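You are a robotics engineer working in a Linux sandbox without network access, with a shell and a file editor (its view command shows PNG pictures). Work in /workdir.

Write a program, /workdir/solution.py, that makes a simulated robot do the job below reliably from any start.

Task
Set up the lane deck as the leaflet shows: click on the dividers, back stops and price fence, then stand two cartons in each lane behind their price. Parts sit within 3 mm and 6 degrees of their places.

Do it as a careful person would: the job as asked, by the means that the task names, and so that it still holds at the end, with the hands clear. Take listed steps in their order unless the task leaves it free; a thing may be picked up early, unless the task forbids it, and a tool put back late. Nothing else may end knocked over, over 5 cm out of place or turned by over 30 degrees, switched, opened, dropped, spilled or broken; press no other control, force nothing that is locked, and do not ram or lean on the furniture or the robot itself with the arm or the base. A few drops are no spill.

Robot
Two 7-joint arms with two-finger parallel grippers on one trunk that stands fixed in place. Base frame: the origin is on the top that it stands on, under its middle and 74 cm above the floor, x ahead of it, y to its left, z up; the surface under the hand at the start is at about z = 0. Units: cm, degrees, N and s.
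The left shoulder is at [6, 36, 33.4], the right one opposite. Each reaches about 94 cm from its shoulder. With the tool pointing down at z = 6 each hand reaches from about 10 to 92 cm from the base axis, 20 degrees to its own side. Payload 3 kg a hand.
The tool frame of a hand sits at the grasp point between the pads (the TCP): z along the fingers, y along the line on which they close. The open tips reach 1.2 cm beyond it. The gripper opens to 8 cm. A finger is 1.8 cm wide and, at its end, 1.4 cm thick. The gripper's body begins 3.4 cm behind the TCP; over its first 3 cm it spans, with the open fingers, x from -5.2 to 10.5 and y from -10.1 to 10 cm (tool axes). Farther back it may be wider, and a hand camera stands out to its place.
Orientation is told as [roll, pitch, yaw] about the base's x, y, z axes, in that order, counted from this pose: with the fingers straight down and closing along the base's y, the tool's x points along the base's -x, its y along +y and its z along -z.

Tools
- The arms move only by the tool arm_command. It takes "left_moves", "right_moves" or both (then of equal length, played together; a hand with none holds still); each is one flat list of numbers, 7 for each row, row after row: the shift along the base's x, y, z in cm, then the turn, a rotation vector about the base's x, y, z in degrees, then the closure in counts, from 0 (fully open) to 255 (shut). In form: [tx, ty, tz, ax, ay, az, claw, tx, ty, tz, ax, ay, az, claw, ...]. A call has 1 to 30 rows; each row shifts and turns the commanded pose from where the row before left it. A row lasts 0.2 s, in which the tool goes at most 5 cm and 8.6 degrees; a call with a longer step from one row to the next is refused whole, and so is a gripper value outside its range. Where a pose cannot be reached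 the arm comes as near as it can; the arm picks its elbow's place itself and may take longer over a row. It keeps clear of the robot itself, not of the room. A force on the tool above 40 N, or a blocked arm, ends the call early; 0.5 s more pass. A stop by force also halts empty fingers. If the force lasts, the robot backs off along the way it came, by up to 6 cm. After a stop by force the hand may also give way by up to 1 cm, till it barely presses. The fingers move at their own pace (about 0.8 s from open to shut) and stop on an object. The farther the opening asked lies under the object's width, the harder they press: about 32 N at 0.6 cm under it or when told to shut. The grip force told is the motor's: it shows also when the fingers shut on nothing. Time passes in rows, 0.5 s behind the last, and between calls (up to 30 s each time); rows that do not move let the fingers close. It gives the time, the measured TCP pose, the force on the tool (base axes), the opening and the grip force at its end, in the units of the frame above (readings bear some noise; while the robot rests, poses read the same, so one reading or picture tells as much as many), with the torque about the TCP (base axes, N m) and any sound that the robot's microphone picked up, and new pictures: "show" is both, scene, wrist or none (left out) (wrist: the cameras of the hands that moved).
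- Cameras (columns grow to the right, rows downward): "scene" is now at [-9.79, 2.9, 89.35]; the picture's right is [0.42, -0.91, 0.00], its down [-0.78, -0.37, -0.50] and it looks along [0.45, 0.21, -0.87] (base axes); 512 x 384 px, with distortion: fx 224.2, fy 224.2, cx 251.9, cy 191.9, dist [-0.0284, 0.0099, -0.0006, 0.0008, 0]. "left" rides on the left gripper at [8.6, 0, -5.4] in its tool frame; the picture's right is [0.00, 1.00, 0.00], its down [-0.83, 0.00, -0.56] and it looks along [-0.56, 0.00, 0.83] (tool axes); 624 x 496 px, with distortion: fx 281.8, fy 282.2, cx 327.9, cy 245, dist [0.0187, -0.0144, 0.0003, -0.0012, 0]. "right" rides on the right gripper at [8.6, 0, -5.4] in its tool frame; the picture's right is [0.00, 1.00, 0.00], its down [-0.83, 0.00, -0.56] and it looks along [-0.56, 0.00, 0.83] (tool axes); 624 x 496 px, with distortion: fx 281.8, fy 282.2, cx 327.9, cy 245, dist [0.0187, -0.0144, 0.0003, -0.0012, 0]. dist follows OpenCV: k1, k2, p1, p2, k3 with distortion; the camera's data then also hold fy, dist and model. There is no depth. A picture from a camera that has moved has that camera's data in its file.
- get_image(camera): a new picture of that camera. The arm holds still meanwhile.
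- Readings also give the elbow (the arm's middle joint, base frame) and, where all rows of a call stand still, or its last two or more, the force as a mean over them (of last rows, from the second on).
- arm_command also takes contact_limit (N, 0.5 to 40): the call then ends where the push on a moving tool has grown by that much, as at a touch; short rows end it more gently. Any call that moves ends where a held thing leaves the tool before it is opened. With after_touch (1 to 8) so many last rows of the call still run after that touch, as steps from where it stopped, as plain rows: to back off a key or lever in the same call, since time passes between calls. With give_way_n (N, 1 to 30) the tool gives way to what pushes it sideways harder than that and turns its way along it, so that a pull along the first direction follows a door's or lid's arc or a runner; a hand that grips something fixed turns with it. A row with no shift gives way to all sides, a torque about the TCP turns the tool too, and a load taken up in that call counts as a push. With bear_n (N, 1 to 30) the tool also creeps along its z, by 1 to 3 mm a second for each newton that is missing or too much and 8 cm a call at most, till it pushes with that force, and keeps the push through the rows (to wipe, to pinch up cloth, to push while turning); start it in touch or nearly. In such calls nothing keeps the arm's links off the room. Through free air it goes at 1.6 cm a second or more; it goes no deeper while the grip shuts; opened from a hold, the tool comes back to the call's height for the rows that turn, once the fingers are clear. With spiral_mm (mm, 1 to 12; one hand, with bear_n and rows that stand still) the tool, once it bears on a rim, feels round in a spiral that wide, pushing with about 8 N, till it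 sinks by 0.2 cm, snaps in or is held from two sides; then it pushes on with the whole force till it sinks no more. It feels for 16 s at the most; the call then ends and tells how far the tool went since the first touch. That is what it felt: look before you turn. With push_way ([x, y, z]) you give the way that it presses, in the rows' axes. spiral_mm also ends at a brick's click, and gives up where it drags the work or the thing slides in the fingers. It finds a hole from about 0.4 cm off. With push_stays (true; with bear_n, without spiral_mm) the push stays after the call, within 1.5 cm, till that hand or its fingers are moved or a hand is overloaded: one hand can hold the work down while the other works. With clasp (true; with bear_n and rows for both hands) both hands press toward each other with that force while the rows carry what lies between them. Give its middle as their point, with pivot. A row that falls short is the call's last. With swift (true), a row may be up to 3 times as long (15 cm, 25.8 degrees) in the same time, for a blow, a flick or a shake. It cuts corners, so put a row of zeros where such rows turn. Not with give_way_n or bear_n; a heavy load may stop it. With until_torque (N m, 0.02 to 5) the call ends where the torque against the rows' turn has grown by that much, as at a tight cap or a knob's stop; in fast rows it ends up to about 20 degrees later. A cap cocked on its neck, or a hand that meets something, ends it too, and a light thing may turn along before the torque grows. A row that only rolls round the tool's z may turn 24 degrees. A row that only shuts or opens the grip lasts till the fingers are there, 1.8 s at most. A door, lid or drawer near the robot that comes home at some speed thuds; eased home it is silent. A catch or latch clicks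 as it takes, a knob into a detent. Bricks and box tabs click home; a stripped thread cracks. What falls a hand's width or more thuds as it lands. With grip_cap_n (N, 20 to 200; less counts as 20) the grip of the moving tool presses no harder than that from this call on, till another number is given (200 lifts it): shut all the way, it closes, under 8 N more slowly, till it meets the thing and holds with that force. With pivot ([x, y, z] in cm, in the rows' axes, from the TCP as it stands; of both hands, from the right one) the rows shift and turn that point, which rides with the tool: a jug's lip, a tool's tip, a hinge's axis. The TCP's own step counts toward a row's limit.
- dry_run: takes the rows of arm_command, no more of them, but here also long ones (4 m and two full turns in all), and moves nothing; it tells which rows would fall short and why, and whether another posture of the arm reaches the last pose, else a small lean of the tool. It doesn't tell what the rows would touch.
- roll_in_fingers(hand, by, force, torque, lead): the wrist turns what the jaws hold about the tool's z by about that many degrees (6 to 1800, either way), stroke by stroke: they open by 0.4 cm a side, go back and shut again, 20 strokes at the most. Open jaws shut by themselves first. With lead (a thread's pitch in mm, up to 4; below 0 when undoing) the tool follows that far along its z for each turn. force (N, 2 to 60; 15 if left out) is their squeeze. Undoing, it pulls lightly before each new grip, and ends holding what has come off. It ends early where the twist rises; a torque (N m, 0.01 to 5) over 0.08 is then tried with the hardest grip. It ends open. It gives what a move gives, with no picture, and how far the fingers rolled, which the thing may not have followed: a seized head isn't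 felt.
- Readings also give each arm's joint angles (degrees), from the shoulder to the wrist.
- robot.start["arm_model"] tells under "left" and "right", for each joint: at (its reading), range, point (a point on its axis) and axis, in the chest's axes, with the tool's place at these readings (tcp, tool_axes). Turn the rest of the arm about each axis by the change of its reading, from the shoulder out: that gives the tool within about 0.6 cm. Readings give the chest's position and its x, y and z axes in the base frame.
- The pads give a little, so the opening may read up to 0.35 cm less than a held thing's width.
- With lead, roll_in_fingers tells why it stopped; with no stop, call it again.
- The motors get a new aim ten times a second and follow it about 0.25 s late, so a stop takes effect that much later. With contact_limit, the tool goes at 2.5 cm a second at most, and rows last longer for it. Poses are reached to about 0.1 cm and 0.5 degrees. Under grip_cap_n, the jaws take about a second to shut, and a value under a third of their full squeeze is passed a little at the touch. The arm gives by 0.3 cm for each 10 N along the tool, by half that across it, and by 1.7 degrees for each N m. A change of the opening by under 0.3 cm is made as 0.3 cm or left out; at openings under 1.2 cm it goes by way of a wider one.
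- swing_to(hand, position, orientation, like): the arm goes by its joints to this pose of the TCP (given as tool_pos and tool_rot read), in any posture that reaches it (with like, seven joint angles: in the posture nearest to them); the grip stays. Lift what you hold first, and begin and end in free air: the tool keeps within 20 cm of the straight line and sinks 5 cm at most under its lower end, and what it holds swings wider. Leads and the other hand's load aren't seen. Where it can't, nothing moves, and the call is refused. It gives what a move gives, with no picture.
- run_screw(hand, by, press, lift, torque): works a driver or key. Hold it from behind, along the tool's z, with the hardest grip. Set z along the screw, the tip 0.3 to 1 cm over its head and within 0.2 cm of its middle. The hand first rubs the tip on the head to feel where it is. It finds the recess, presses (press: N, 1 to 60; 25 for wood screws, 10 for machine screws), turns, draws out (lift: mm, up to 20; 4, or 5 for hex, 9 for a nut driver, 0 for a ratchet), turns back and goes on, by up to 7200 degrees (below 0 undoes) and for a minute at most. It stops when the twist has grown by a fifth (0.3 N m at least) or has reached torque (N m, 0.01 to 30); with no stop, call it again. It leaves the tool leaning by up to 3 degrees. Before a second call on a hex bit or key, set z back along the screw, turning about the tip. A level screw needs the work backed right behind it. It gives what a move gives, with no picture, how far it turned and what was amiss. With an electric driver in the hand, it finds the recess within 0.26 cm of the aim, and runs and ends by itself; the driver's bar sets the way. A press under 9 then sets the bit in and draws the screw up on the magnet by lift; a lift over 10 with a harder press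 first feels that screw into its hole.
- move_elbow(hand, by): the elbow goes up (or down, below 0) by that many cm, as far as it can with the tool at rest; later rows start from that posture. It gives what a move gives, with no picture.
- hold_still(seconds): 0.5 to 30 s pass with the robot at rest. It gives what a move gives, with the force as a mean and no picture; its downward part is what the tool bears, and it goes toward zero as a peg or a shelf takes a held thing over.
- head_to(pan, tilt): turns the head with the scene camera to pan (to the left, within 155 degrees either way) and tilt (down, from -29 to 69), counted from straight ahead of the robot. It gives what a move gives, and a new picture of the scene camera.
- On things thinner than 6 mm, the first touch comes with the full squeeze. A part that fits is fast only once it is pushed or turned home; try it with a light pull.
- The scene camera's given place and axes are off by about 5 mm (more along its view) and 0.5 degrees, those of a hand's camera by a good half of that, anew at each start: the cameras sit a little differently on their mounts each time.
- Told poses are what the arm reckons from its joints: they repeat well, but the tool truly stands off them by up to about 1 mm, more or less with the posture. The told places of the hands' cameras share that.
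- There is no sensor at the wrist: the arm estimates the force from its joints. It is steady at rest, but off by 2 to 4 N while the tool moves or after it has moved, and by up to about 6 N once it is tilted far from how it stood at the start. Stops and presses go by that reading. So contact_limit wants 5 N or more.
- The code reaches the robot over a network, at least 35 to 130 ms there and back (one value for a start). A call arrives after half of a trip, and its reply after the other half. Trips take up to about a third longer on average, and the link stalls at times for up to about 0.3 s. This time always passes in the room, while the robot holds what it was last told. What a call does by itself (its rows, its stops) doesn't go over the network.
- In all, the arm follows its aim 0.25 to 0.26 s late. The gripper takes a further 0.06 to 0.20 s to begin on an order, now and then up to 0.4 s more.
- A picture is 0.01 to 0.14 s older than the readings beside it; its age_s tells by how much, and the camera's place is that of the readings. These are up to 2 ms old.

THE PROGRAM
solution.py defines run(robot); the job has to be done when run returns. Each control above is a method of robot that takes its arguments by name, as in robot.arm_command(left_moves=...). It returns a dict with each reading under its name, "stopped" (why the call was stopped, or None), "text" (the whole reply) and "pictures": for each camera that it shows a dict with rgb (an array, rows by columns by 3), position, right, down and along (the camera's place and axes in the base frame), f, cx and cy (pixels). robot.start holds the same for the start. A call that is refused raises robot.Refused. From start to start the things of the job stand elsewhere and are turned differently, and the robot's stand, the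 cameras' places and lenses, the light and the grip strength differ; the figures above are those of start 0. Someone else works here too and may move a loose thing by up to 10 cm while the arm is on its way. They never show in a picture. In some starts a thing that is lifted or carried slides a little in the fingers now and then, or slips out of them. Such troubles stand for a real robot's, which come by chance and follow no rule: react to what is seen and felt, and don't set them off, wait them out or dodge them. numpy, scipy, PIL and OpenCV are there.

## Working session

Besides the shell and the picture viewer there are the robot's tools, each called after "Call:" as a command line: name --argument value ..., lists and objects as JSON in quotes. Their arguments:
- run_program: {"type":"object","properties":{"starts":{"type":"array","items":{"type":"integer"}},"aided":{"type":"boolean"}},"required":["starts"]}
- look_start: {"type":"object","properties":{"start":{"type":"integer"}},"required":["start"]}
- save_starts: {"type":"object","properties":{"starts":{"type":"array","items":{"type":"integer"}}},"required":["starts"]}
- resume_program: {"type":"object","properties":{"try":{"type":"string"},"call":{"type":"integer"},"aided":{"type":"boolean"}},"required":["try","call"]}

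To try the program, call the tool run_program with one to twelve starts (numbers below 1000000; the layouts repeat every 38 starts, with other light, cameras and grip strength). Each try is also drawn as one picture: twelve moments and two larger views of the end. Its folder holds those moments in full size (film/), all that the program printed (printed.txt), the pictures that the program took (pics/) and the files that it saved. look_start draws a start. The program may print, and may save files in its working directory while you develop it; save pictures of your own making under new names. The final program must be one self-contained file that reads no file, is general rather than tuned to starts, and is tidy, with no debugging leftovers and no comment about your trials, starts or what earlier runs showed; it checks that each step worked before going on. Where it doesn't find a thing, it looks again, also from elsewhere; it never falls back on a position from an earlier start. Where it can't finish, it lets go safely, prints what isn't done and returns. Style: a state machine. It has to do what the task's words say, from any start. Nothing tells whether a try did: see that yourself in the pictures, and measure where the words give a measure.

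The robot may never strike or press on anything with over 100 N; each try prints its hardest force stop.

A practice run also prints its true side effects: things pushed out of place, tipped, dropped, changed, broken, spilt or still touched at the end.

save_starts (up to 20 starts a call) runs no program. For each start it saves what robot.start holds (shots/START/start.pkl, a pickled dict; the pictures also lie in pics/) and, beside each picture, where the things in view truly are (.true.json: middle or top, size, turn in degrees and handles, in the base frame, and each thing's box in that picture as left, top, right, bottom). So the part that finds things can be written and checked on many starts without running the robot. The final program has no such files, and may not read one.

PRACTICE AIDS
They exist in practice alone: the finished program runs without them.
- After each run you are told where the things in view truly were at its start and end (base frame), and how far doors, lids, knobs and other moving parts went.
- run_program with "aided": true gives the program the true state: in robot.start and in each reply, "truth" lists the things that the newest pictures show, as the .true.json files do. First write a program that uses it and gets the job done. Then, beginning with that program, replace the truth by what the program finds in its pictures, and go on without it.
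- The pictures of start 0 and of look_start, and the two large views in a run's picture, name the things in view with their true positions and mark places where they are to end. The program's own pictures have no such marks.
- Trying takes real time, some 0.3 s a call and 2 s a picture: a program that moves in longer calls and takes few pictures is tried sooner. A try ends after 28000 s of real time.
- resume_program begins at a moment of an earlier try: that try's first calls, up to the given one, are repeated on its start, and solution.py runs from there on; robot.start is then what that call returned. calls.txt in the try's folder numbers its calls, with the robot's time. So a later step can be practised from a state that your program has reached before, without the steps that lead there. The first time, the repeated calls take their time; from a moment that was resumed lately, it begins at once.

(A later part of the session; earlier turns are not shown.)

```bash
cd /workdir && cat src/d_arm.py src/e_plan.py
```

```text
# ---------------------------------------------------------------------------------------- the arms

TOOL_DOWN = np.diag([-1.0, 1.0, -1.0, 1.0])
CAMERA_ON_TOOL = pose((8.6, 0, -5.4), unit(np.array([[0, 1, 0], [-0.83, 0, -0.56], [-0.56, 0, 0.83]])).T)
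FULL_OPENING = 8.0
HAND_BODY = np.array([
    box(-2.1, 2.1, -10.4, 10.4, -10.3, -3.3),       # palm
    box(-5.4, 3.3, -2.0, 2.0, -10.3, -4.2),         # block beside the palm
    box(7.3, 11.5, -2.4, 2.4, -8.5, -4.4),          # camera
    box(2.0, 8.0, -1.2, 1.2, -10.3, -6.0),          # its stalk
    box(-5.5, 5.5, -5.5, 5.5, -29.0, -10.3)])       # flange and wrist


def finger_boxes(opening):
    half = opening / 2
    return np.array([box(-wide, wide, side * (half + inner), side * (half + outer), *span)
                     for side in (1, -1)
                     for wide, inner, outer, span in ((0.9, 0.0, 1.45, (0.0, 1.25)), (1.0, 0.0, 1.85, (-1.0, 0.0)),
                                                      (1.1, 0.1, 2.6, (-3.4, -1.0)))])


def hand_boxes(opening):
    return np.concatenate([finger_boxes(opening), HAND_BODY])


def tool_pose(position, roll_pitch_yaw):
    return pose(position, Rotation.from_euler('xyz', roll_pitch_yaw, degrees=True).as_matrix()) @ TOOL_DOWN


def yaw_and_lean(tools):
    """Splits tool orientations into a turn about the vertical and a lean (rotation vector) before it."""
    quaternion = Rotation.from_matrix((tools @ TOOL_DOWN)[..., :3, :3]).as_quat()
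    yaw = 2 * np.degrees(np.arctan2(quaternion[..., 2], quaternion[..., 3]))
    upright = Rotation.from_rotvec(np.multiply.outer(yaw, (0, 0, 1)), degrees=True)
    return yaw, (upright.inv() * Rotation.from_quat(quaternion)).as_rotvec(degrees=True)


class Chain:
    """The kinematics of one arm."""

    def __init__(self, model, start):
        chest = pose(start['chest position'], np.array(start['chest axes']).T)
        self.zero, self.limits = np.array(model['at']), np.array(model['range'])
        self.points = moved(chest, model['point'])
        self.axes = unit(np.array(model['axis']) @ chest[:3, :3].T)
        self.tool = chest @ pose(model['tcp'], np.array(model['tool_axes']).T)
        self.shoulder = self.points[0]
        self.sense = np.sign(self.axes[0, 2])

    def forward(self, joints):
        """The tool's pose and the joints' points and axes, for rows of joint angles."""
        angles = np.radians(joints - self.zero)[..., None, None]
        turn, place = np.eye(3), np.zeros((len(joints), 3))
        points, axes = [], []
        for index, (point, axis) in enumerate(zip(self.points, self.axes)):
            cross = np.cross(np.eye(3), axis)
            points.append(place + turn @ point)
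            turn = turn @ (np.eye(3) + np.sin(angles[:, index]) * cross + (1 - np.cos(angles[:, index])) * (cross @ cross))
            place = points[-1] - turn @ point
            axes.append(turn @ axis)
        frames = np.tile(np.eye(4), (len(joints), 1, 1))
        frames[:, :3, :3], frames[:, :3, 3] = turn, place
        return frames @ self.tool, np.stack(points, 1), np.stack(axes, 1)

    def bearing(self, tools):
        """The direction from the shoulder to the wrist."""
        wrist = tools[..., :3, 3] - 20 * tools[..., :3, 2] - self.shoulder
        return np.degrees(np.arctan2(wrist[..., 1], wrist[..., 0]))

    def solve(self, tools, seeds=None):
        """Joint angles with the elbow up for these poses, and the strain of each (inf: out of reach)."""
        tools = np.asarray(tools)
        low, high = self.limits[:, 0] + 4, self.limits[:, 1] - 4
        if seeds is None:
            bearing = self.bearing(tools)
            seeds = np.tile([0.0, 15, 0, 120, 0, 45, 0], (len(tools), 1))
            seeds[:, 0] = self.sense * bearing
            seeds[:, 6] = wrap(self.sense * (bearing - yaw_and_lean(tools)[0]), self.limits[6].mean())
        joints = np.clip(seeds, low, high)
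        for iteration in range(36):
            reached, points, axes = self.forward(joints)
            turn = Rotation.from_matrix(tools[:, :3, :3] @ reached[:, :3, :3].transpose(0, 2, 1)).as_rotvec()
            error = np.c_[tools[:, :3, 3] - reached[:, :3, 3], 20 * turn]
            jacobian = np.concatenate([np.cross(axes, reached[:, None, :3, 3] - points), 20 * axes], 2)
            jacobian = np.radians(jacobian.transpose(0, 2, 1))
            pull = 0.5 * (np.clip(joints, low + 6, high - 6) - joints)
            pull[:, 2] -= 0.08 * joints[:, 2]
            pull *= iteration < 30
            rest = error[..., None] - jacobian @ pull[..., None]
            gram = jacobian @ jacobian.transpose(0, 2, 1) + 3e-4 * np.eye(6)
            step = pull + (jacobian.transpose(0, 2, 1) @ np.linalg.solve(gram, rest))[..., 0]
            joints = np.clip(joints + step / np.maximum(1, np.abs(step).max(1, keepdims=True) / 15), low, high)
        margin = np.minimum(joints - low, high - joints)
        margin[:, 3] = np.minimum(2 * margin[:, 3], joints[:, 3] - 35)
        drop = np.maximum(0, self.shoulder[2] + 12 - points[:, 3, 2])
        strain = (np.maximum(0, 1 - margin / 20) ** 2).sum(1) * 3 + (joints[:, 2] / 45) ** 2 + (drop / 8) ** 2
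        return joints, np.where((np.linalg.norm(error, axis=1) < 0.05) & (margin[:, 3] >= 0), strain, np.inf)

    def link_boxes(self, joints):
        """Boxes round the upper arm, the forearm and the wrist."""
        _, points, axes = self.forward(joints)
        wrist_end = points[:, 6] + axes[:, 6] * ((points[:, 5] - points[:, 6]) * axes[:, 6]).sum(1, keepdims=True)
        links = ((points[:, 1], points[:, 3], axes[:, 3], 8.0), (points[:, 3], points[:, 4], axes[:, 3], 8.5),
                 (points[:, 5], wrist_end, axes[:, 5], 6.0))
        boxes = np.tile(np.eye(4), (len(joints), len(links), 1, 1))
        for index, (first, second, across, radius) in enumerate(links):
            along = unit(second - first)
            columns = ((second - first) / 2 + 5.5 * along, radius * across, radius * np.cross(along, across))
            boxes[:, index, :3] = np.stack(columns + ((first + second) / 2,), axis=2)
        return boxes

    def sweep(self, first, second, first_joints, second_joints):
        """Poses from one to the other, round the shoulder and the way that the wrist can turn."""
        ends = np.array([first, second])
        yaw, lean = yaw_and_lean(ends)
        yaw = wrap(yaw, self.bearing(ends) - self.sense * np.array([first_joints[6], second_joints[6]]))
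        way = np.linspace(*ends[:, :3, 3], 400) - self.shoulder
        radius = np.hypot(way[:, :1], way[:, 1:2])
        way[:, :2] *= np.maximum(1, np.linspace(*np.minimum(radius[[0, -1]], 38), 400) / radius)
        gone = np.r_[0, np.cumsum(np.linalg.norm(np.diff(way, axis=0), axis=1) + 1e-9)]
        turns = np.c_[yaw, lean]
        count = math.ceil(max(gone[-1] / 3.8, np.linalg.norm(turns[1] - turns[0]) / 7.5, 1))
        places = np.transpose([np.interp(np.linspace(0, gone[-1], count + 1), gone, column) for column in way.T])
        return [shift(*self.shoulder + place) @ spin(z=turn[0]) @ spin(*turn[1:]) @ TOOL_DOWN
                for place, turn in zip(places, np.linspace(*turns, count + 1))][1:]


def raised(frame, height):
    return shift(z=height) @ frame


def line(first, second, pace=3.8):
    """Poses on the straight way from one to the other, one for each row."""
    step = step_between(first, second)
    length, angle = apart(first, second)
    count = math.ceil(max(length / pace, angle / (2 * pace)) - 1e-3)
    return [pose(first[:3, 3] + share * step[:3], (spin(*share * step[3:]) @ first)[:3, :3])
            for share in np.linspace(0, 1, count + 1)[1:]]


class Arm:
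    """One arm with its gripper and its camera."""

    def __init__(self, robot, name, readings):
        self.robot, self.name, self.readings = robot, name, readings
        self.chain = Chain(robot.start['arm_model'][name], robot.start)
        self.side = np.sign(self.chain.shoulder[1])
        self.rest = tool_pose(self.chain.shoulder + (6, 54 * self.side, 6), (0, 0, 70 * self.side))
        self.aim, self.claw = self.tool, 0
        self.mount, self.table = np.eye(4), None

    def read(self, what):
        return np.array(self.readings[f'{self.name}_{what}'], float)

    @property
    def tool(self):
        return tool_pose(self.read('tool_pos'), self.read('tool_rot'))

    @property
    def joints(self):
        return self.read('joint angles')

    @property
    def opening(self):
        return float(self.read('gripper_width'))

    @property
    def parked(self):
        return apart(self.tool, self.rest)[0] < 5

    def boxes(self):
        return np.concatenate([self.tool @ hand_boxes(self.opening), self.chain.link_boxes(self.joints[None])[0]])

    def rows(self, path):
        return [value for a, b in zip([self.aim, *path], path) for value in (*step_between(a, b).tolist(), self.claw)]

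    def send(self, path, **options):
        reply = self.robot.arm_command(**{f'{self.name}_moves': self.rows(path)}, **options)
        self.readings.update(reply)
        self.aim = self.tool if reply['stopped'] else path[-1]
        return reply

    def follow(self, path, **options):
        """Goes along the poses through free air; false if the arm was stopped on the way."""
        for at in range(0, len(path), 30):
            if self.send(path[at:at + 30], **options)['stopped']:
                return False
            # What the arm stands off its aim is made up for in the next rows; small misses would only make it hunt.
            distance, angle = apart(self.aim, self.tool)
            self.aim = pose((self.tool if distance > 0.07 else self.aim)[:3, 3], (self.tool if angle > 0.55 else self.aim)[:3, :3])
        return True

    def go(self, target, pace=3.8, **options):
        return self.follow(line(self.aim, target, pace), **options)

    def can_follow(self, path):
        corners = np.unique(np.linspace(0, len(path) - 1, 30).round().astype(int))
        try:
            reply = self.robot.dry_run(**{f'{self.name}_moves': self.rows([path[at] for at in corners])})
        except self.robot.Refused:
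            return False
        return 'every row is in reach' in reply['text']

    def set_opening(self, opening):
        """Sets the opening that the fingers go to with the next rows."""
        self.claw = int(np.clip(round(255 * (1 - opening / FULL_OPENING)), 0, 255))

    def move_fingers(self, opening):
        self.set_opening(opening)
        self.send([self.aim])

    def press(self):
        """From a light touch, pushes down harder and harder; true once a snap is heard."""
        for depth in (0.8, 0.16, 0.16, 0.16):
            reply = self.send(line(self.aim, raised(self.aim, -depth), 0.16))
            heard = 'snap' in str(reply.get('heard'))
            if heard or reply['stopped'] or self.read('ft_force')[2] > 24:
                break
        self.ease()
        return heard

    def feel_round(self):
        """Bears down in a spiral till the load sinks in; true if a snap is heard."""
        reply = self.send([self.aim] * 3, bear_n=20, spiral_mm=4, push_way=[0, 0, -1])
        self.aim = self.tool
        self.ease()
        return 'snap' in str(reply.get('heard'))

    def ease(self):
        """Takes the downward push off the tool."""
        self.send([raised(self.aim, self.tool[2, 3] - self.aim[2, 3])])

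    def straighten(self):
        """Brings the elbow back over the hand."""
        joints = self.chain.solve([self.tool], self.joints[None])[0][0]
        if np.abs(joints - self.joints).max() > 15:
            try:
                self.readings.update(self.robot.swing_to(
                    hand=self.name, position=self.read('tool_pos').tolist(), orientation=self.read('tool_rot').tolist(),
                    like=joints.tolist()))
                self.aim = self.tool
            except self.robot.Refused:
                print(f'the {self.name} elbow stays where it is')

    def picture(self):
        picture = self.robot.get_image(camera=self.name)['pictures'][self.name]
        view = View(picture, self.mount, self.tool @ hand_boxes(self.opening)[:7])
        if self.table is not None:
            classify(view, self.table)
        return view


# ---------------------------------------------------------------------------------------- planning

X, Y, Z = np.eye(3)
TABLE_BOX = box(-60, 140, -130, 130, -5, 0)
WALL_BOX = box(39, 60, -130, 100, 0, 150)
APPROACH = 5.0


class Grip:
    """A way to hold a part: the tool's pose in the part's frame, and the openings that go with it."""

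    def __init__(self, tool, width, cost):
        self.tool, self.width, self.cost = tool, width, cost
        self.before, self.after = max(width + 1.3, 2.0), max(width + 0.7, 1.4)
        self.hand_before, self.hand_after = hand_boxes(self.before), hand_boxes(self.after)


def grips(kind, across, width, points, leans=range(-45, 46, 15), towards=-Z):
    """Grips that close along one axis at points (x, y, z, cost), leaning about that axis."""
    found = []
    for (*point, cost), lean, closing in itertools.product(points, leans, (across, -across)):
        fingers = moved(spin(*lean * across), towards)
        tool = pose(point, np.array([np.cross(closing, fingers), closing, fingers]).T)
        found.append(Grip(tool, width, cost + (lean / 30) ** 2))
    gaps = clearance([grip.tool @ grip.hand_after for grip in found], kind.shape.boxes)
    return [grip for grip, gap in zip(found, gaps) if gap > 0.1]


GRIPS = {
    DIVIDER: grips(DIVIDER, Y, 0.3, [(x, 0, z, abs(x) / 2 + z - 3.1) for x in (0, -2, 2, -4, 4) for z in (3.1, 3.6, 4.1)]),
    STOP: grips(STOP, X, 0.4, [(-1.1, 0, 5.0, 0), (-1.1, 0, 5.5, 0.4)], range(-30, 31, 15))
    + grips(STOP, Y, 4.2, [(-1.1, 0, 5.4, 1.0), (-1.1, 0, 5.8, 1.4)]),
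    FENCE: grips(FENCE, X, 0.3, [(-0.65, y, z, z - 2.9 + abs(y) / 4) for y in (-1.6, 1.6, -6, 6, -10, 10) for z in (2.9, 3.4, 3.9)], range(-30, 31, 15))}
for carton, (_, depth, height) in zip(CARTONS, LANES):
    GRIPS[carton] = (grips(carton, Y, CARTON_WIDTH, [(0, 0, height - down, 1.3 - down) for down in (1.3, 0.7, 0.2)])
                     + grips(carton, X, depth, [(0, 0, height - down, 2.3 - down) for down in (1.3, 0.0)]))


class Place:
    """Where one part belongs."""

    def __init__(self, name, kind, frame):
        self.name, self.kind, self.frame = name, kind, frame


def leaflet_steps(deck):
    """The places, step by step as the leaflet has them; low cartons go first, to leave the fingers room."""
    def place(name, kind, x, y):
        return Place(name, kind, deck @ shift(x, y, DECK_TOP))

    def row(name, ahead):
        return [place(f'{name} {CARTONS[lane].name}', CARTONS[lane],
                      LANE_FRONT + (ahead + 1) * LANE_PLAY / 3 + (ahead + 0.5) * LANES[lane][1], LANE_Y[lane])
                for lane in np.argsort([height for _, _, height in LANES])]

    return [[place(f'divider {at + 1}', DIVIDER, 0, y) for at, y in enumerate(DIVIDER_Y)][::-1],
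            [place(f'back stop {at + 1}', STOP, x, y) for at, (x, y) in enumerate(zip(STOP_X, LANE_Y))][::-1],
            [place('price fence', FENCE, FENCE_X, 0)], row('rear', 1), row('front', 0)]


class Move:
    """One part's way, in one hand, to a goal: its place, or a spot on the table."""

    def __init__(self, arm, thing, grip, goal, place=None, cost=0.0):
        self.arm, self.thing, self.grip, self.goal, self.place, self.cost = arm, thing, grip, goal, place, cost
        self.hold = grip.tool
        self.tries = 0

    @property
    def grasp(self):
        return self.thing.frame @ self.hold

    @property
    def body(self):
        """The boxes of the hand and its load, in the tool's frame."""
        return np.concatenate([hand_boxes(self.grip.width), inverse(self.hold) @ self.thing.kind.shape.boxes])


class Push(Move):
    """A part's way over the table before the open fingers, which go from the start to the end."""

    def __init__(self, arm, thing, start, end, goal, cost):
        super().__init__(arm, thing, Grip(inverse(thing.frame) @ start, FULL_OPENING - 1.3, 0), goal, None, cost)
        self.end = end


class Room:
    """What stands where, and the ways between."""

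    def __init__(self, arms, deck):
        self.arms, self.deck, self.things, self.unseen = arms, deck, [], []
        self.fixtures = [Thing(HEAD_POLE, shift()), *(Thing(ARM_FOOT, shift(*arm.chain.shoulder[:2])) for arm in arms)]
        self.columns = [shift(*arm.chain.shoulder[:2]) @ box(-7, 7, -7, 7, 0, 22) for arm in arms]
        self.clutter = [deck @ box(-25, 39, -55, 50, 0, 9), deck @ box(22, 39, -35, 35, 0, 27), deck @ box(-30, 39, -130, -55, 0, 20)]

    def others(self, thing=None):
        return [other for other in self.things + self.fixtures if other is not thing]

    def obstacles(self, without=None):
        return np.concatenate([[TABLE_BOX, self.deck @ WALL_BOX, self.deck @ DECK_BOX, *self.clutter, *self.unseen, *self.columns],
                               *(other.boxes for other in self.others(without))])

    @staticmethod
    def reach_costs(arm, tools, hands, obstacles, margin=0.12):
        """What it costs the arm to come down to each of these poses with these hand boxes (inf: it can't)."""
        tools, hands = np.array(tools), np.array(hands)
        costs = np.zeros(len(tools))
        for height in (0, APPROACH):
            left = np.flatnonzero(np.isfinite(costs))
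            gaps = clearance(raised(tools[left], height)[:, None] @ hands[left], obstacles, far=1.0)
            costs[left] += np.where(gaps > margin, 2 * (1 - gaps) ** 2, np.inf)
            left = np.flatnonzero(np.isfinite(costs))
            if len(left):
                joints, strain = arm.chain.solve(raised(tools[left], height))
                gaps = clearance(arm.chain.link_boxes(joints)[:, 1:], obstacles, far=0.1)
                costs[left] += np.where(gaps > 0, strain / 2, np.inf)
        return costs

    @staticmethod
    def route(arm, start, goal, body, obstacles, margin, joints=None):
        """The lowest way up, across and down on which the boxes of the body keep the margin, or None."""
        def gaps(path):
            return clearance(np.array(path)[:, None] @ body, obstacles, far=margin + 0.1)

        least = min(0.3, gaps([start, goal]).min()) - 0.1
        for floor in np.arange(min(start[2, 3], goal[2, 3]), 50, 1.0):
            ends = [raised(end, max(0, floor - end[2, 3])) for end in (start, goal)]
            if gaps(ends).min() < margin:
                continue
            first = arm.chain.solve(ends[:1], None if joints is None else joints[None])[0][0]
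            across = arm.chain.sweep(*ends, first, arm.chain.solve(ends[1:])[0][0])
            between = [pose((a[:3, 3] + b[:3, 3]) / 2, b[:3, :3]) for a, b in zip([ends[0], *across], across)]
            if gaps(across + between).min() < margin:
                continue
            path = line(start, ends[0], 2.0) + across + line(ends[1], goal, 2.0)
            angles, strain = arm.chain.solve(path)
            if gaps(path).min() > least and np.isfinite(strain).all() and \
                    clearance(arm.chain.link_boxes(angles)[:, 1:], obstacles, far=0.1).min() > 0:
                return path
        return None

    def hover(self, move):
        """The tool's pose over the goal at which the load is still clear of all round it."""
        heights = np.arange(1.8, 14, 0.5)
        gaps = clearance([raised(move.goal, height) @ move.thing.kind.shape.boxes for height in heights], self.obstacles(move.thing))
        return raised(move.goal @ move.hold, heights[np.argmax(gaps > 1.0)])

    def take_costs(self, arm, thing):
        """What each of the thing's grips costs the arm."""
        options = GRIPS[thing.kind]
        return [grip.cost for grip in options] + self.reach_costs(
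            arm, [thing.frame @ grip.tool for grip in options], [grip.hand_before for grip in options], self.obstacles(thing))

    def moves(self, thing, goals, place=None, goal_costs=0.0):
        """The moves that take the thing to one of the goals, the cheapest first."""
        obstacles, options, found = self.obstacles(thing), GRIPS[thing.kind], []
        for arm in self.arms:
            take = self.take_costs(arm, thing)
            if place and thing.kind is FENCE:
                take[[abs(grip.tool[1, 3]) > 2 for grip in options]] = np.inf
            chosen = [at for at in np.argsort(take)[:max(12, 300 // len(goals))] if np.isfinite(take[at])]
            if chosen:
                put = self.reach_costs(arm, [goal @ options[at].tool for at in chosen for goal in goals],
                                       [options[at].hand_after for at in chosen for _ in goals], obstacles)
                costs = put.reshape(len(chosen), -1) + take[chosen, None] + goal_costs
                found += [Move(arm, thing, options[chosen[row]], goals[column], place, costs[row, column])
                          for row, column in np.argwhere(np.isfinite(costs))]
        return sorted(found, key=lambda move: move.cost)

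    def spots(self, thing, away_from=()):
        """Poses in which the thing may stand on the free table, and how awkward each is."""
        spots = [(x, y, yaw) for x in (-14, -6, 2, 9, 12, 15) for y in range(-42, 43, 6) for yaw in range(-180, 180, 45)]
        frames = np.array([self.deck @ shift(x, y) @ spin(z=yaw) for x, y, yaw in spots])
        gaps = clearance(frames[:, None] @ thing.kind.shape.boxes, self.obstacles(thing)[1:], far=6)
        costs = (np.linalg.norm(frames[:, :3, 3] - thing.middle, axis=1) / 20 + (6 - gaps) / 2
                 + np.abs(np.array(spots)[:, 2]) / 180 + [abs(y) / 30 for _, y, _ in spots])
        for point in away_from:
            gaps[np.linalg.norm(frames[:, :3, 3] - point, axis=1) < 17] = 0
        best = [at for at in np.argsort(costs) if gaps[at] > 2][:120]
        return frames[best], costs[best]

    def pushes(self, thing):
        """The ways to draw the fence from the leaflet towards the deck, the cheapest first."""
        local, obstacles, hand = inverse(self.deck) @ thing.frame, self.obstacles(thing), hand_boxes(FULL_OPENING)
        (x, y, _), askew = moved(local, thing.kind.shape.middle), math.atan(local[0, 1] / local[1, 1])
        lanes = np.array([[self.deck @ shift(x + behind, y + aside, 1.55 + lean / 100) @ spin(y=-lean) @ TOOL_DOWN
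                           for behind in np.arange(5, -8, -0.1)] for lean in (0, 3, 6, 10) for aside in (0, -1.5, 1.5, -3, 3)])

        def meeting(boxes, gap):
            return [lane[np.argmax(clearance(lane[:, None] @ hand, boxes) < gap)] for lane in lanes]

        starts, found = meeting(thing.boxes, 0.4), []
        for distance in np.arange(1.0, 7, 0.5):
            goal = self.deck @ shift(x - distance, y) @ spin(z=math.degrees(askew)) @ shift(-x, -y) @ local
            ends = meeting(goal @ thing.kind.shape.boxes, 0)
            afterwards = min(self.suppose(thing, goal, self.take_costs, arm, thing).min() for arm in self.arms)
            for arm in self.arms if clearance([goal @ thing.kind.shape.boxes], obstacles[1:])[0] > 1 else ():
                costs = self.reach_costs(arm, starts + ends, [hand] * 2 * len(lanes), obstacles).reshape(2, -1).sum(0) + afterwards
                found += [Push(arm, thing, *way, goal, cost + abs(moved(inverse(goal), way[1][:3, 3])[1]) / 5)
                          for *way, cost in zip(starts, ends, costs) if np.isfinite(cost)]
        return sorted(found, key=lambda move: move.cost)

    @staticmethod
    def suppose(thing, frame, question, *arguments):
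        """The answer to the question if the thing stood in that pose."""
        true_frame, thing.frame = thing.frame, frame
        answer = question(*arguments)
        thing.frame = true_frame
        return answer

    def options(self, place):
        """Moves that help to fill the place, the most direct first."""
        goals, loose = place.kind.twins(place.frame), [thing for thing in self.things if not thing.place]
        intruders = [thing for thing in loose if clearance([thing.boxes], place.frame @ place.kind.shape.boxes)[0] < 0.1]
        fitting = [thing for thing in intruders or loose if thing.kind is place.kind and len(intruders) < 2]
        moves = [move for thing in fitting for move in self.moves(thing, goals, place)]
        yield from sorted(moves, key=lambda move: move.cost + np.linalg.norm(move.thing.middle - place.frame[:3, 3]) / 15
                          + move.arm.parked)[:12]
        for thing in intruders or fitting:
            spots, costs = self.spots(thing)
            for move in self.moves(thing, spots, None, costs)[:200:8]:
                if intruders or not thing.is_at(move.goal, 3, 20) and self.suppose(thing, move.goal, self.moves, thing, goals, place):
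                    yield move
            if thing.kind is FENCE:
                yield from self.pushes(thing)[:6]
        cramped = [thing.middle for thing in (intruders or fitting)[:1]] + [place.frame[:3, 3]]
        gaps = [np.linalg.norm(thing.middle - cramped, axis=1).min() for thing in loose]
        for thing in [loose[at] for at in np.argsort(gaps) if 0 < gaps[at] < 15]:
            spots, costs = self.spots(thing, cramped)
            yield from self.moves(thing, spots, None, costs)[:100:10]

    def sights(self, arm, target, distance, pitch, yaw):
        """Poses of the tool from which its camera looks at the target, those nearest the wish first."""
        options = grid(pitch + np.arange(-30, 31, 10), (-20, 0, 20), yaw + np.arange(-45, 46, 15)).reshape(-1, 3)
        tools = Rotation.from_euler('yxz', options, degrees=True).as_matrix()
        tools = np.array([pose(rotation=rotation) for rotation in tools]) @ TOOL_DOWN
        cameras = tools @ CAMERA_ON_TOOL
        tools[:, :3, 3] = target - distance * cameras[:, :3, :3] @ unit(np.array([0, -0.16, 1])) - cameras[:, :3, 3]
        costs = self.reach_costs(arm, tools, [hand_boxes(FULL_OPENING)] * len(tools), self.obstacles())
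        costs += (((options - (pitch, 0, yaw)) / (15, 15, 25)) ** 2).sum(1)
        costs[clearance(tools[:, None] @ hand_boxes(FULL_OPENING), self.obstacles()) < 2.5] = np.inf
        return [tools[at] for at in np.argsort(costs)[:5] if np.isfinite(costs[at])]
```

```bash
cd /workdir && cat src/f_job.py dev/hooks.py dev/logs.py dev/mock.py dev/data.py tmp/t1.py
```

```text
# ---------------------------------------------------------------------------------------- the job

IN_HAND = np.array([0.6, 0.03, 0.6, 0.3, 8.0, 0.3])
FINE = ((0.15, 1), (0.1, 1), (0.1, 1))
WHOLE_TABLE = (-26, -52), (36, 48)


class Job:
    """The state machine: each state is a method that returns the next state, or None at the end."""

    def __init__(self, robot):
        self.robot, self.readings = robot, dict(robot.start)
        self.arms = [Arm(robot, name, self.readings) for name in ('left', 'right')]
        self.room = self.move = None
        self.steps, self.views = [], []
        self.inspected = 0
        self.setbacks = 0

    def run(self):
        state = self.clear_view
        while state and self.setbacks < 40:
            state = state()
        self.finish()

    # ---- helpers

    def other(self, arm):
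        return self.arms[arm is self.arms[0]]

    def open_places(self, step):
        return [place for place in step if not any(thing.place is place for thing in self.room.things)]

    def travel(self, arm, goal, opening=FULL_OPENING):
        """Takes the empty hand to the goal, with the other arm out of the way."""
        if goal is not arm.rest:
            self.park(self.other(arm))
        body = hand_boxes(max(opening, arm.opening))
        start = arm.tool
        path = next(filter(None, (self.room.route(arm, start, goal, body, self.room.obstacles(), margin, arm.joints)
                                  for margin in (2.9, 1.0))), None)
        if path is None or not arm.can_follow(path):
            return False
        arm.set_opening(opening)
        return arm.follow(path)

    def park(self, arm):
        if not arm.parked and self.travel(arm, arm.rest):
            arm.straighten()

    def look(self, arm, x, y, distance, pitch=20, yaw=0):
        """A view of a spot given in the deck's frame, or None."""
        for tool in self.room.sights(arm, moved(self.room.deck, (x, y, 1)), distance, pitch, yaw):
            if self.travel(arm, tool):
                return arm.picture()
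        return None

    def nearer_arm(self, x, y):
        spot = moved(self.room.deck, (x, y, 0))
        return min(self.arms, key=lambda arm: np.linalg.norm(spot - arm.chain.shoulder) + 25 * arm.parked)

    def update(self, views, low, high):
        """Brings the things up to date with the views, and looks between low and high for those missing."""
        room = self.room
        for thing in list(room.things):
            near, others = best_views(thing, views), room.others(thing)
            if agreement(thing, near, others)[1] < 0.7:
                continue
            if thing.place and thing.kind not in CARTONS and agreement(thing, near, others)[0] > 0.35:
                continue
            seen = refine(thing, near, others)
            score = agreement(seen, near, others)[0]
            if score < 0.45:
                print(f'a {thing.kind.name} is no longer where it was')
                room.things.remove(thing)
            elif thing.place and seen.is_at(thing.place.frame, 0.35, 5):
                continue
            else:
                thing.frame, thing.place = seen.frame, None
        if self.missing():
            volume = Volume(views, room.deck, low, high, room.others())
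            for kind, count in self.missing().items():
                for thing in search(kind, volume, views, room.others(), count):
                    room.things.append(refine(thing, best_views(thing, views), room.others()))

    def missing(self):
        counts = {kind: kind.count - sum(thing.kind is kind for thing in self.room.things) for kind in KINDS}
        return {kind: count for kind, count in counts.items() if count}

    def setback(self, text, state):
        print(text)
        self.setbacks += 1
        return state

    # ---- states: finding things

    def clear_view(self):
        for arm in self.arms:
            high = raised(arm.tool, max(0, 40 - arm.tool[2, 3]))
            arm.follow(line(arm.tool, high) + arm.chain.sweep(high, arm.rest, arm.joints, arm.chain.solve([arm.rest])[0][0]))
            arm.straighten()
        return self.locate_deck

    def locate_deck(self):
        pan, tilt = self.robot.start['head pan, tilt']
        for turn, dip in ((0, 0), (15, -8), (-15, -8), (35, 0), (-35, 0)):
            deck = find_deck(View(self.robot.head_to(pan=pan + turn, tilt=tilt + dip)['pictures']['scene']))
            if deck is not None:
                self.room = Room(self.arms, deck)
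                return self.calibrate_cameras
        return self.setback('the deck was not found', None)

    def calibrate_cameras(self):
        """Looks at the studs from several sides with each hand, and on the way at that hand's side of the table."""
        studs, self.views = [], []
        for arm in self.arms[::-1]:
            arm.mount, arm.table = np.eye(4), None
            close = [self.look(arm, -1, y, distance + 3 * self.setbacks, pitch, yaw)
                     for y, distance, pitch, yaw in ((0, 34, 25, 0), (6, 27, 15, -60), (-6, 27, 15, 60), (0, 25, 5, 0))]
            studs.insert(0, list(filter(None, close)))
            self.views.insert(0, studs[0] + self.survey(arm))
        result = calibrate(studs, self.room.deck)
        if result is None:
            return self.setback('the studs were not made out', self.locate_deck if self.setbacks < 2 else None)
        self.room.deck, mounts = result
        self.steps = leaflet_steps(self.room.deck)
        for arm, mount, views in zip(self.arms, mounts, self.views):
            for view in views:
                view.frame = view.told @ mount
            arm.mount, arm.table = mount, table_colour(views, self.room.deck)
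            for view in views:
                classify(view, arm.table)
        self.views = sum(self.views, [])
        return self.take_stock

    def survey(self, arm):
        spots = [(10, 0, 10), (14, 18, 10), (14, 40, 15), (-5, 46, 30), (-8, 30, 35), (-5, 16, 30)]
        return list(filter(None, [self.look(arm, x, y * arm.side, 38, pitch) for x, y, pitch in spots]))

    def take_stock(self):
        room = self.room
        leaflet = find_leaflet(self.views, room.deck)
        room.fixtures.append(Thing(LEAFLET, leaflet) if leaflet is not None else Thing(LEAFLET, room.deck @ shift(20)))
        self.update(self.views, *WHOLE_TABLE)
        room.clutter = find_clutter(self.views, room.deck, room.others())
        return self.search_table if self.missing() else self.choose

    def search_near(self):
        """Looks round the spot at which a part was lost."""
        x, y, _ = moved(inverse(self.room.deck), self.lost_at)
        arm = self.nearer_arm(x, y)
        views = list(filter(None, [self.look(arm, min(x + ahead, 22), y + aside, 30, pitch)
                                   for ahead, aside, pitch in ((0, 0, 30), (-2, 10, 15), (-2, -10, 15))]))
        self.update(views, np.maximum((x - 20, y - 20), WHOLE_TABLE[0]), np.minimum((x + 20, y + 20), WHOLE_TABLE[1]))
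        self.room.unseen = []
        return self.search_table if self.missing() else self.choose

    def search_table(self):
        self.update([view for arm in self.arms for view in self.survey(arm)], *WHOLE_TABLE)
        for kind, count in self.missing().items():
            self.setback(f'{count} {kind.name} not found', None)
        return self.choose

    def lose(self, text, thing):
        self.lost_at = thing.middle
        self.room.things.remove(thing)
        self.room.unseen = [shift(*thing.middle[:2]) @ box(-12, 12, -12, 12, 0, 10)]
        return self.setback(f'{thing.kind.name}: {text}', self.search_near)

    def inspect(self):
        """Looks at the deck to see that all that was put there sits at its place."""
        arm = self.nearer_arm(0, 0)
        views = list(filter(None, [self.look(arm, -2, y, 30, pitch) for y, pitch in ((9, 25), (0, 5), (-9, 25))]))
        self.update(views, (-25, -32), (22, 32))
        self.inspected = sum(len(step) - len(self.open_places(step)) for step in self.steps)
        return self.search_table if self.missing() else self.choose

    # ---- states: moving a part

    def choose(self):
        done = 0
        for step in self.steps:
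            places = self.open_places(step)
            if len(places) == len(step) and done != self.inspected:
                return self.inspect
            if places:
                self.move = next((move for place in places for move in self.room.options(place) if self.feasible(move)), None)
                return self.approach if self.move else self.setback(f'no way to set the {places[0].name}', None)
            done += len(step)
        return self.inspect if done != self.inspected else None

    def feasible(self, move):
        arm, room = move.arm, self.room
        self.park(self.other(arm))
        come = room.route(arm, arm.tool, raised(move.grasp, APPROACH), move.grip.hand_before, room.obstacles(), 1.0, arm.joints)
        if isinstance(move, Push):
            return bool(come) and arm.can_follow(come + [move.grasp] * 3 + [move.end] * 3)
        carry = come and room.route(arm, move.grasp, room.hover(move), move.body, room.obstacles(move.thing), 1.0)
        return bool(carry) and arm.can_follow(come + [move.grasp] * 3 + carry + [move.goal @ move.hold] * 3)

    def approach(self):
        """Looks at the part from just above it, and brings the fingers down beside it."""
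        move, room = self.move, self.room
        arm, thing, others = move.arm, move.thing, room.others(move.thing)
        views = []
        if thing.kind is FENCE:
            views = list(filter(None, [self.look(arm, *moved(inverse(room.deck), thing.middle)[:2], 26, 15)]))
        if not self.travel(arm, raised(move.grasp, APPROACH), move.grip.before):
            return self.lose('the hand did not get there', thing)
        views.append(arm.picture())
        seen = refine(thing, views, others)
        if agreement(seen, views[-1:], others)[0] < 0.5 or not seen.is_at(thing.frame, 0.8, 8):
            return self.lose('it is not where it was seen', thing)
        thing.frame = seen.frame
        if not (arm.go(raised(move.grasp, 3), 1.0, contact_limit=8) and arm.go(move.grasp, 0.5, contact_limit=8)):
            arm.go(raised(move.grasp, APPROACH))
            return self.lose('the fingers met something', thing)
        return self.push if isinstance(move, Push) else self.grip

    def push(self):
        move = self.move
        move.arm.go(move.end, 0.5, contact_limit=8)
        move.arm.go(line(move.arm.aim, move.grasp, 0.5)[0])
        move.arm.go(raised(move.arm.aim, APPROACH), 1.5)
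        move.thing.frame, self.lost_at = move.goal, move.thing.middle
        return self.setback('the fence had to be drawn from the leaflet', self.search_near)

    def grip(self):
        move = self.move
        arm, thing = move.arm, move.thing
        arm.move_fingers(0)
        if not self.holds(move):
            self.let_go(move)
            return self.lose('the grip missed it', thing)
        move.hold = inverse(thing.frame) @ arm.tool
        move.looks = inverse(arm.tool) @ refine(thing, [arm.picture()], self.room.others(thing), IN_HAND, arm.tool, FINE).frame
        return self.carry

    @staticmethod
    def holds(move):
        return abs(move.arm.opening - move.grip.width + 0.05) < 0.2 + 0.03 * move.grip.width

    @staticmethod
    def let_go(move):
        move.arm.move_fingers(move.grip.after)
        move.arm.go(raised(move.arm.aim, APPROACH), 1.5)

    def dropped(self):
        move = self.move
        move.thing.frame = move.arm.tool @ inverse(move.hold)
        self.let_go(move)
        return self.lose('it slipped from the fingers', move.thing)

    def carry(self):
        move, room = self.move, self.room
        arm = move.arm
        path = room.route(arm, arm.tool, room.hover(move), move.body, room.obstacles(move.thing), 1.0, arm.joints)
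        arrived = path is not None and arm.follow(path)
        if not self.holds(move):
            return self.dropped
        if not arrived:
            arm.go(raised(arm.aim, 3), 1.0, contact_limit=8)
            return self.setback(f'{move.thing.kind.name}: its way is barred', self.put_aside)
        return self.aim

    def aim(self):
        """Sees whether the part has slid in the fingers, and where the studs are from here."""
        move, room = self.move, self.room
        arm, others = move.arm, room.others(move.thing)
        view = arm.picture()
        seen = refine(Thing(move.thing.kind, arm.tool @ move.looks), [view], others, IN_HAND, arm.tool, FINE)
        slide = inverse(arm.tool) @ seen.frame @ inverse(move.looks)
        if np.greater(apart(slide, np.eye(4)), (0.35, 3)).any():
            move.hold, move.looks = move.hold @ inverse(slide), slide @ move.looks
        move.target = deck_offset(view, room.deck, others + [seen]) @ move.goal @ move.hold
        return self.click if move.place and move.thing.kind not in CARTONS else self.stand

    def click(self):
        move = self.move
        arm = move.arm

        def sunk():
            return arm.tool[2, 3] - move.target[2, 3] < 0.48

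        heard = False
        if arm.go(raised(move.target, STUD_HEIGHT + 0.3), 0.5, contact_limit=8):
            arm.send(line(arm.aim, raised(move.target, 0.3), 0.2))
            heard = arm.press() if sunk() else arm.feel_round()
            if not heard and sunk() and self.holds(move):
                heard = self.press_anew(move)
        if heard:
            return self.release
        arm.go(self.room.hover(move), 0.5)
        if not self.holds(move):
            return self.dropped
        return self.setback(f'the {move.place.name} did not click', self.put_aside)

    def press_anew(self, move):
        """Lets the part settle on its studs, and presses it with a new grip."""
        arm = move.arm
        arm.move_fingers(move.grip.after)
        move.hold = move.grip.tool
        arm.go(raised(move.goal @ move.hold, 0.3), 0.3, contact_limit=8)
        arm.move_fingers(0)
        return self.holds(move) and arm.press()

    def stand(self):
        move = self.move
        arm = move.arm
        over = raised(move.target, arm.tool[2, 3] - move.target[2, 3])
        if arm.go(over, 0.5, contact_limit=7) and arm.go(raised(move.target, 1.2), 0.5, contact_limit=7):
            arm.go(raised(move.target, -0.03), 0.3, contact_limit=7)
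        if not self.holds(move):
            return self.dropped
        if arm.tool[2, 3] - move.target[2, 3] < (0.5 if move.place else 1.2):
            return self.release
        arm.go(over, 1.0)
        return self.setback(f'the {move.thing.kind.name} met something', self.put_aside)

    def put_aside(self):
        """Sends the part in the hand to a free spot on the table or, with none in reach, straight down."""
        move, room = self.move, self.room
        arm, thing, obstacles = move.arm, move.thing, room.obstacles(move.thing)
        thing.frame, move.tries = arm.tool @ inverse(move.hold), move.tries + 1
        spots, costs = room.spots(thing, [] if move.place else [move.goal[:3, 3]])
        costs += room.reach_costs(arm, spots @ move.hold, [move.grip.hand_after] * len(spots), obstacles)
        for at in np.argsort(costs)[:10 if move.tries < 4 else 0]:
            move.goal, move.place = spots[at], None
            if np.isfinite(costs[at]) and room.route(arm, arm.tool, room.hover(move), move.body, obstacles, 1.0, arm.joints):
                return self.carry
        arm.go(raised(arm.tool, -moved(thing.frame, thing.kind.shape.corners)[:, 2].min()), 0.5, contact_limit=7)
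        self.let_go(move)
        return self.lose('it was put down where it hung', thing)

    def release(self):
        move = self.move
        move.thing.frame, move.thing.place = move.goal, move.place
        self.let_go(move)
        return self.choose

    def finish(self):
        if self.room:
            for arm in self.arms:
                self.park(arm)
        left = [place.name for step in self.steps for place in self.open_places(step)]
        print('not done: ' + ', '.join(left) if left else 'the lane deck is set up' if self.steps else 'nothing is done')


def run(robot):
    Job(robot).run()


# ======== development hooks (never part of the final file)
import pickle as _pk, builtins as _b, time as _t, traceback as _tb
np.set_printoptions(suppress=True, linewidth=250, precision=2)
_notes = open('notes.txt', 'w'); _msgs = []; _pics = []
def note(*a): _b.print(*a, file=_notes, flush=True)
def print(*a): note('PRINT', *a); _msgs.append(' '.join(map(str, a)))
class _Spy:
    def __init__(s, r): s._r = r; s.start = r.start; s.Refused = r.Refused; s.n = 0; s.job = None
    def __getattr__(s, name):
        f = getattr(s._r, name)
        def call(**kw):
            s.n += 1
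            try: r = f(**kw)
            except s.Refused as e: note('  #%d %s REFUSED %s' % (s.n, name, e)); raise
            if name == 'dry_run':
                if 'every row is in reach' not in r['text']: note('  #%d dry_run %s' % (s.n, r['text'][:400].replace('\n', ' ')))
            elif name in ('get_image', 'head_to'):
                h = kw.get('camera', 'scene'); j = s.job; a = j.arms[h == 'right']; p = dict(r['pictures'][h])
                p['rgb'] = cv2.imencode('.png', p['rgb'])[1]
                _pics.append(dict(n=s.n, name=s.state if h != 'scene' else 'scene', arm=h, pic=p, tool=a.tool, opening=a.opening, truth=r.get('truth'), mount=a.mount, table=a.table,
                                  deck=j.room and j.room.deck, things=j.room and [(t.kind.name, t.frame.copy(), t.place and t.place.name) for t in j.room.others()],
                                  move=j.move and (j.room.things.index(j.move.thing) if j.move.thing in j.room.things else -1, j.move.hold, j.move.goal, j.move.arm.name)))
                note('  #%d picture %d %s' % (s.n, len(_pics) - 1, h))
            else:
                h = kw.get('hand') or ('left' if 'left_moves' in kw else 'right')
                note('  #%d %s %s rows=%d t=%.1f' % (s.n, name[:5], h, len(kw.get(h + '_moves', [])) // 7, r['time']), r[h + '_tool_pos'], r[h + '_tool_rot'], 'F', r[h + '_ft_force'], 'w', r[h + '_gripper_width'],
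                     'q', np.round(r[h + '_joint angles']).astype(int).tolist(), *(['HEARD', r['heard']] if r.get('heard') else []), *(['STOPPED', r['stopped']] if r['stopped'] else []))
                if 'spiral_mm' in kw or r['stopped'] or 'out of reach' in r['text']: note('    TEXT', ' | '.join(l for l in r['text'].split('\n') if not l.startswith(('left_', 'right_', 'chest', 'head', 'time'))))
            m = s.job.move
            if m and r.get('truth') and s.state in ('carry', 'aim', 'click', 'stand', 'release', 'approach', 'grip') and name != 'dry_run':
                tool = m.arm.tool
                fr = m.thing.frame if s.state in ('approach', 'grip', 'release') else tool @ inverse(m.hold); mid = moved(fr, m.thing.kind.shape.middle)
                c = [o for o in r['truth'] if m.thing.kind.name in o['name']]
                if c and name == 'get_image':
                    o = min(c, key=lambda o: np.linalg.norm(o['centre'] - mid)); d = (o['centre'] - mid) @ tool[:3, :3]
                    note('    TRUTH', s.state, m.thing.kind.name, 'off(tool)', d, 'tilt', o['tilt'], 'yaw', o['yaw'], 'mine %.1f' % wrap(np.degrees(np.arctan2(fr[1, 0], fr[0, 0])) - 90), 'FAR' if np.linalg.norm(d) > .3 or o['tilt'] > 1 else '')
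            return r
        return call
def _wrap(name):
    f = getattr(Job, name)
    def g(self):
        self.robot.state = name; t = _t.process_time(); m = self.move; before = m and m.hold
        note('STATE', name); out = f(self); m = self.move
        if name == 'choose' and out == self.approach: note('  PLAN', type(m).__name__, m.arm.name, m.thing.kind.name, m.thing.middle, '->', m.place and m.place.name, m.goal[:3, 3], 'grip', m.grip.tool[:3, 3], m.grip.width, 'z', m.grip.tool[:3, 2], 'cost %.1f' % m.cost, 'cpu %.1f' % (_t.process_time() - t))
        if name == 'aim' and hasattr(m, 'target'): note('  AIM', m.thing.kind.name, 'slide', step_between(inverse(before), inverse(m.hold)), 'deck', step_between(m.goal @ m.hold, m.target))
        return out
    setattr(Job, name, g)
for _n in ('clear_view locate_deck calibrate_cameras take_stock search_near search_table inspect choose approach push grip dropped carry aim click stand release hand_over put_aside').split():
    if hasattr(Job, _n): _wrap(_n)
_agreement = agreement
def agreement(thing, views, others):
    r = _agreement(thing, views, others); import sys
    who = sys._getframe(1).f_code.co_name
    if who in ('approach', 'aim', 'update', 'see_in_hand'): note('   agree', who, thing.kind.name, thing.middle, '%.2f %.2f' % r, 'at place' if thing.place else '')
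    return r
def run(robot):
    spy = _Spy(robot); job = Job(spy); spy.job = job; spy.state = ''
    try: job.run()
    except Exception: note(_tb.format_exc()); _msgs.append('CRASH ' + _tb.format_exc()[-120:])
    finally:
        _pk.dump(_pics, open('log.pkl', 'wb'))
        _b.print(' | '.join(_msgs)[-400:], 'cpu %.0f' % _t.process_time())
from dev.common import *
load_src(globals(),['a_geometry','b_deck','c_shapes','c_sight','d_arm'])
KK={k.name:k for k in [*KINDS,LEAFLET,ARM_FOOT,HEAD_POLE]}
TN={'lane divider':DIVIDER,'back stop':STOP,'price fence':FENCE,**{k.name:k for k in CARTONS}}
PAL=np.array([(255,0,0),(160,0,255),(0,200,200),(255,140,0),(255,255,255),(0,90,0),(255,255,0),(70,70,110)],np.float32)
def load(run):
    return L(glob.glob('/workdir/runs/%s/log.pkl'%run)[0])
def view_of(e,mount=None,table=None):
    p=dict(e['pic']); p['rgb']=cv2.imdecode(p['rgb'],1)
    v=View(p,e['mount'] if mount is None else mount,e['tool']@hand_boxes(e['opening'])[:7] if e['name']!='scene' else ())
    t=e['table'] if table is None else table
    if t is not None: classify(v,t)
    return v
def things_of(e): return [Thing(KK[n],f) for n,f,_ in e['things']]
def truth(e):
    t=e.get('truth') or []
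    return t.get('things',[]) if isinstance(t,dict) else t
def draw(v,things,s=1,others=()):
    im=np.uint8(cv2.resize(v.rgb,None,fx=s,fy=s,interpolation=cv2.INTER_CUBIC).clip(0,255)).copy()
    for t in things:
        p,n,o=visible_edges(t,v,[x for x in list(things)+list(others) if x is not t])
        for u,k in zip((v.project(p)+.5)*s-.5,o): cv2.circle(im,tuple(np.int32(np.round(u*16))),8,(0,255,0) if k else (255,0,255),-1,cv2.LINE_AA,4)
    return im
def cls(v): return v.classes@PAL
from dev.common import *
load_src(globals(),['a_geometry','b_deck','c_shapes','c_sight','d_arm','e_plan','f_job'])
KK={k.name:k for k in [*KINDS,LEAFLET,ARM_FOOT,HEAD_POLE]}
class Mock:
    class Refused(Exception): pass
    def __init__(s,start=0):
        s.start=L('/workdir/shots/%d/start.pkl'%start); s.rows=0
    def put(s,arm,tool,seed=None):
        q=arm.chain.solve([tool],seed)[0][0]; n=arm.name
        return {n+'_tool_pos':tool[:3,3].tolist(),n+'_tool_rot':Rotation.from_matrix((tool@TOOL_DOWN)[:3,:3]).as_euler('xyz',degrees=True).tolist(),n+'_joint angles':q.tolist(),'stopped':None,'text':''}
    def arm_command(s,**kw):
        arm=s.job.arms['right_moves' in kw]; rows=np.reshape(kw[arm.name+'_moves'],(-1,7)); t=arm.aim
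        for r in rows: t=pose(t[:3,3]+r[:3],(spin(*r[3:6])@t)[:3,:3])
        s.rows+=len(rows)
        return {**s.put(arm,t),arm.name+'_gripper_width':8*(1-rows[-1,6]/255)}
    def dry_run(s,**kw): return {'text':'every row is in reach'}
    def swing_to(s,**kw): return {}
def job_of(deck,things,start=0):
    r=Mock(start); j=Job(r); r.job=j; j.room=Room(j.arms,deck); j.steps=leaflet_steps(deck); P={p.name:p for s in j.steps for p in s}
    for n,f,pl in things:
        t=Thing(KK[n],f); t.place=P.get(pl)
        if t.kind in KINDS: j.room.things.append(t)
        elif t.kind is LEAFLET: j.room.fixtures.append(t)
    j.room.clutter=[deck@box(-30,39,-130,-52,0,20)]
    for a in j.arms: j.readings.update(r.put(a,a.rest)); a.aim=a.tool
    return j
from dev.common import *
load_src(globals(),['a_geometry','b_deck','c_shapes','c_sight','d_arm'])
SH={'lane divider':DIVIDER_SHAPE,'back stop':STOP_SHAPE,'price fence':FENCE_SHAPE,**{n+' carton':s for (n,_,_),s in zip(LANES,CARTON_SHAPES)}}
def truth_of(log):
    out={}
    for e in log:
        t=e.get('truth') or []
        if isinstance(t,dict): t=t.get('things',[])
        for o in t: out[(o['name'],tuple(o.get('centre',o.get('top',()))))]=o
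    return list(out.values())
def tpose(o): return shift(o['centre'][0],o['centre'][1],0)@spin(z=o['yaw']+90)
def views_of(log,cal):
    return [View(e['pic'],cal[1][e['arm']=='right'],e['tool']@hand_boxes(e['opening'])[:7]) for e in log if e['name']!='scene']
KN=dict(zip(SH,[DIVIDER,STOP,FENCE,*CARTONS]))
def fixtures(V,deck): return [Thing(LEAFLET,find_leaflet(V,deck)),Thing(ARM_FOOT,shift(6,36)),Thing(ARM_FOOT,shift(6,-36)),Thing(HEAD_POLE,shift())]
def classified(log,cal):
    V=views_of(log,cal); arms=[e['arm'] for e in log if e['name']!='scene']
    for a in ('left','right'):
        own=[v for v,b in zip(V,arms) if a==b]; t=table_colour(own,cal[0])
        for v in own: classify(v,t)
    return V
PAL=np.array([(255,0,0),(160,0,255),(0,200,200),(255,140,0),(255,255,255),(0,90,0),(255,255,0),(70,70,110)],np.float32)
def draw(v,things,s=1,crop=None):
    im=np.uint8(cv2.resize(v.rgb,None,fx=s,fy=s,interpolation=cv2.INTER_CUBIC).clip(0,255)).copy()
    for t in things:
        p,n,o=visible_edges(t,v,[x for x in things if x is not t])
        for u,k in zip((v.project(p)+.5)*s-.5,o): cv2.circle(im,tuple(np.int32(np.round(u*16))),8,(0,255,0) if k else (255,0,255),-1,cv2.LINE_AA,4)
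    return im
def err(t,o):
    d=[step_between(tpose(o),f) for f in t.kind.twins(t.frame)]; return min(d,key=lambda x:np.linalg.norm(x[3:]))
from dev.data import *
E={}
for f in sorted(glob.glob('runs/%s_start*/log.pkl'%sys.argv[1])):
    log,deck,cal=L(f); T=[o for o in truth_of(log) if o['name'] in SH]; t0=time.time(); V=classified(log,cal)
    F=fixtures(V,cal[0]); vol=Volume(V,cal[0],(-26,-52),(36,48),F); t1=time.time(); things=[]
    for k in CARTONS+[STOP,FENCE,DIVIDER]: things+=search(k,vol,V,things+F,k.count)
    t2=time.time()
    for t in things: t.frame=refine(t,best_views(t,V),[x for x in things if x is not t]).frame
    print(f,len(things),'t %.1f %.1f %.1f'%(t1-t0,t2-t1,time.time()-t2),' '.join('%.2f'%agreement(t,best_views(t,V),[x for x in things if x is not t])[0] for t in things))
    for o in T:
        c=[t for t in things if t.kind is KN[o['name']]]
        t=min(c,key=lambda t:np.linalg.norm(t.middle-o['centre'])) if c else None
        if t is None or np.linalg.norm(t.middle-o['centre'])>.25 or (o['tilt']==0 and abs(err(t,o)[3:]).max()>3): print('   BAD',o['name'],o['centre'],o['yaw'],o['tilt'],t and (t.middle,err(t,o)))
        elif o['tilt']==0: E.setdefault(o['name'],[]).append(err(t,o))
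for n,e in E.items(): e=np.array(e)[:,[0,1,5]]; print(n,len(e),e.mean(0),e.std(0),abs(e).max(0))
mont([V[4].classes@PAL,draw(V[4],things),V[13].classes@PAL,draw(V[13],things)],2,1.2)
```

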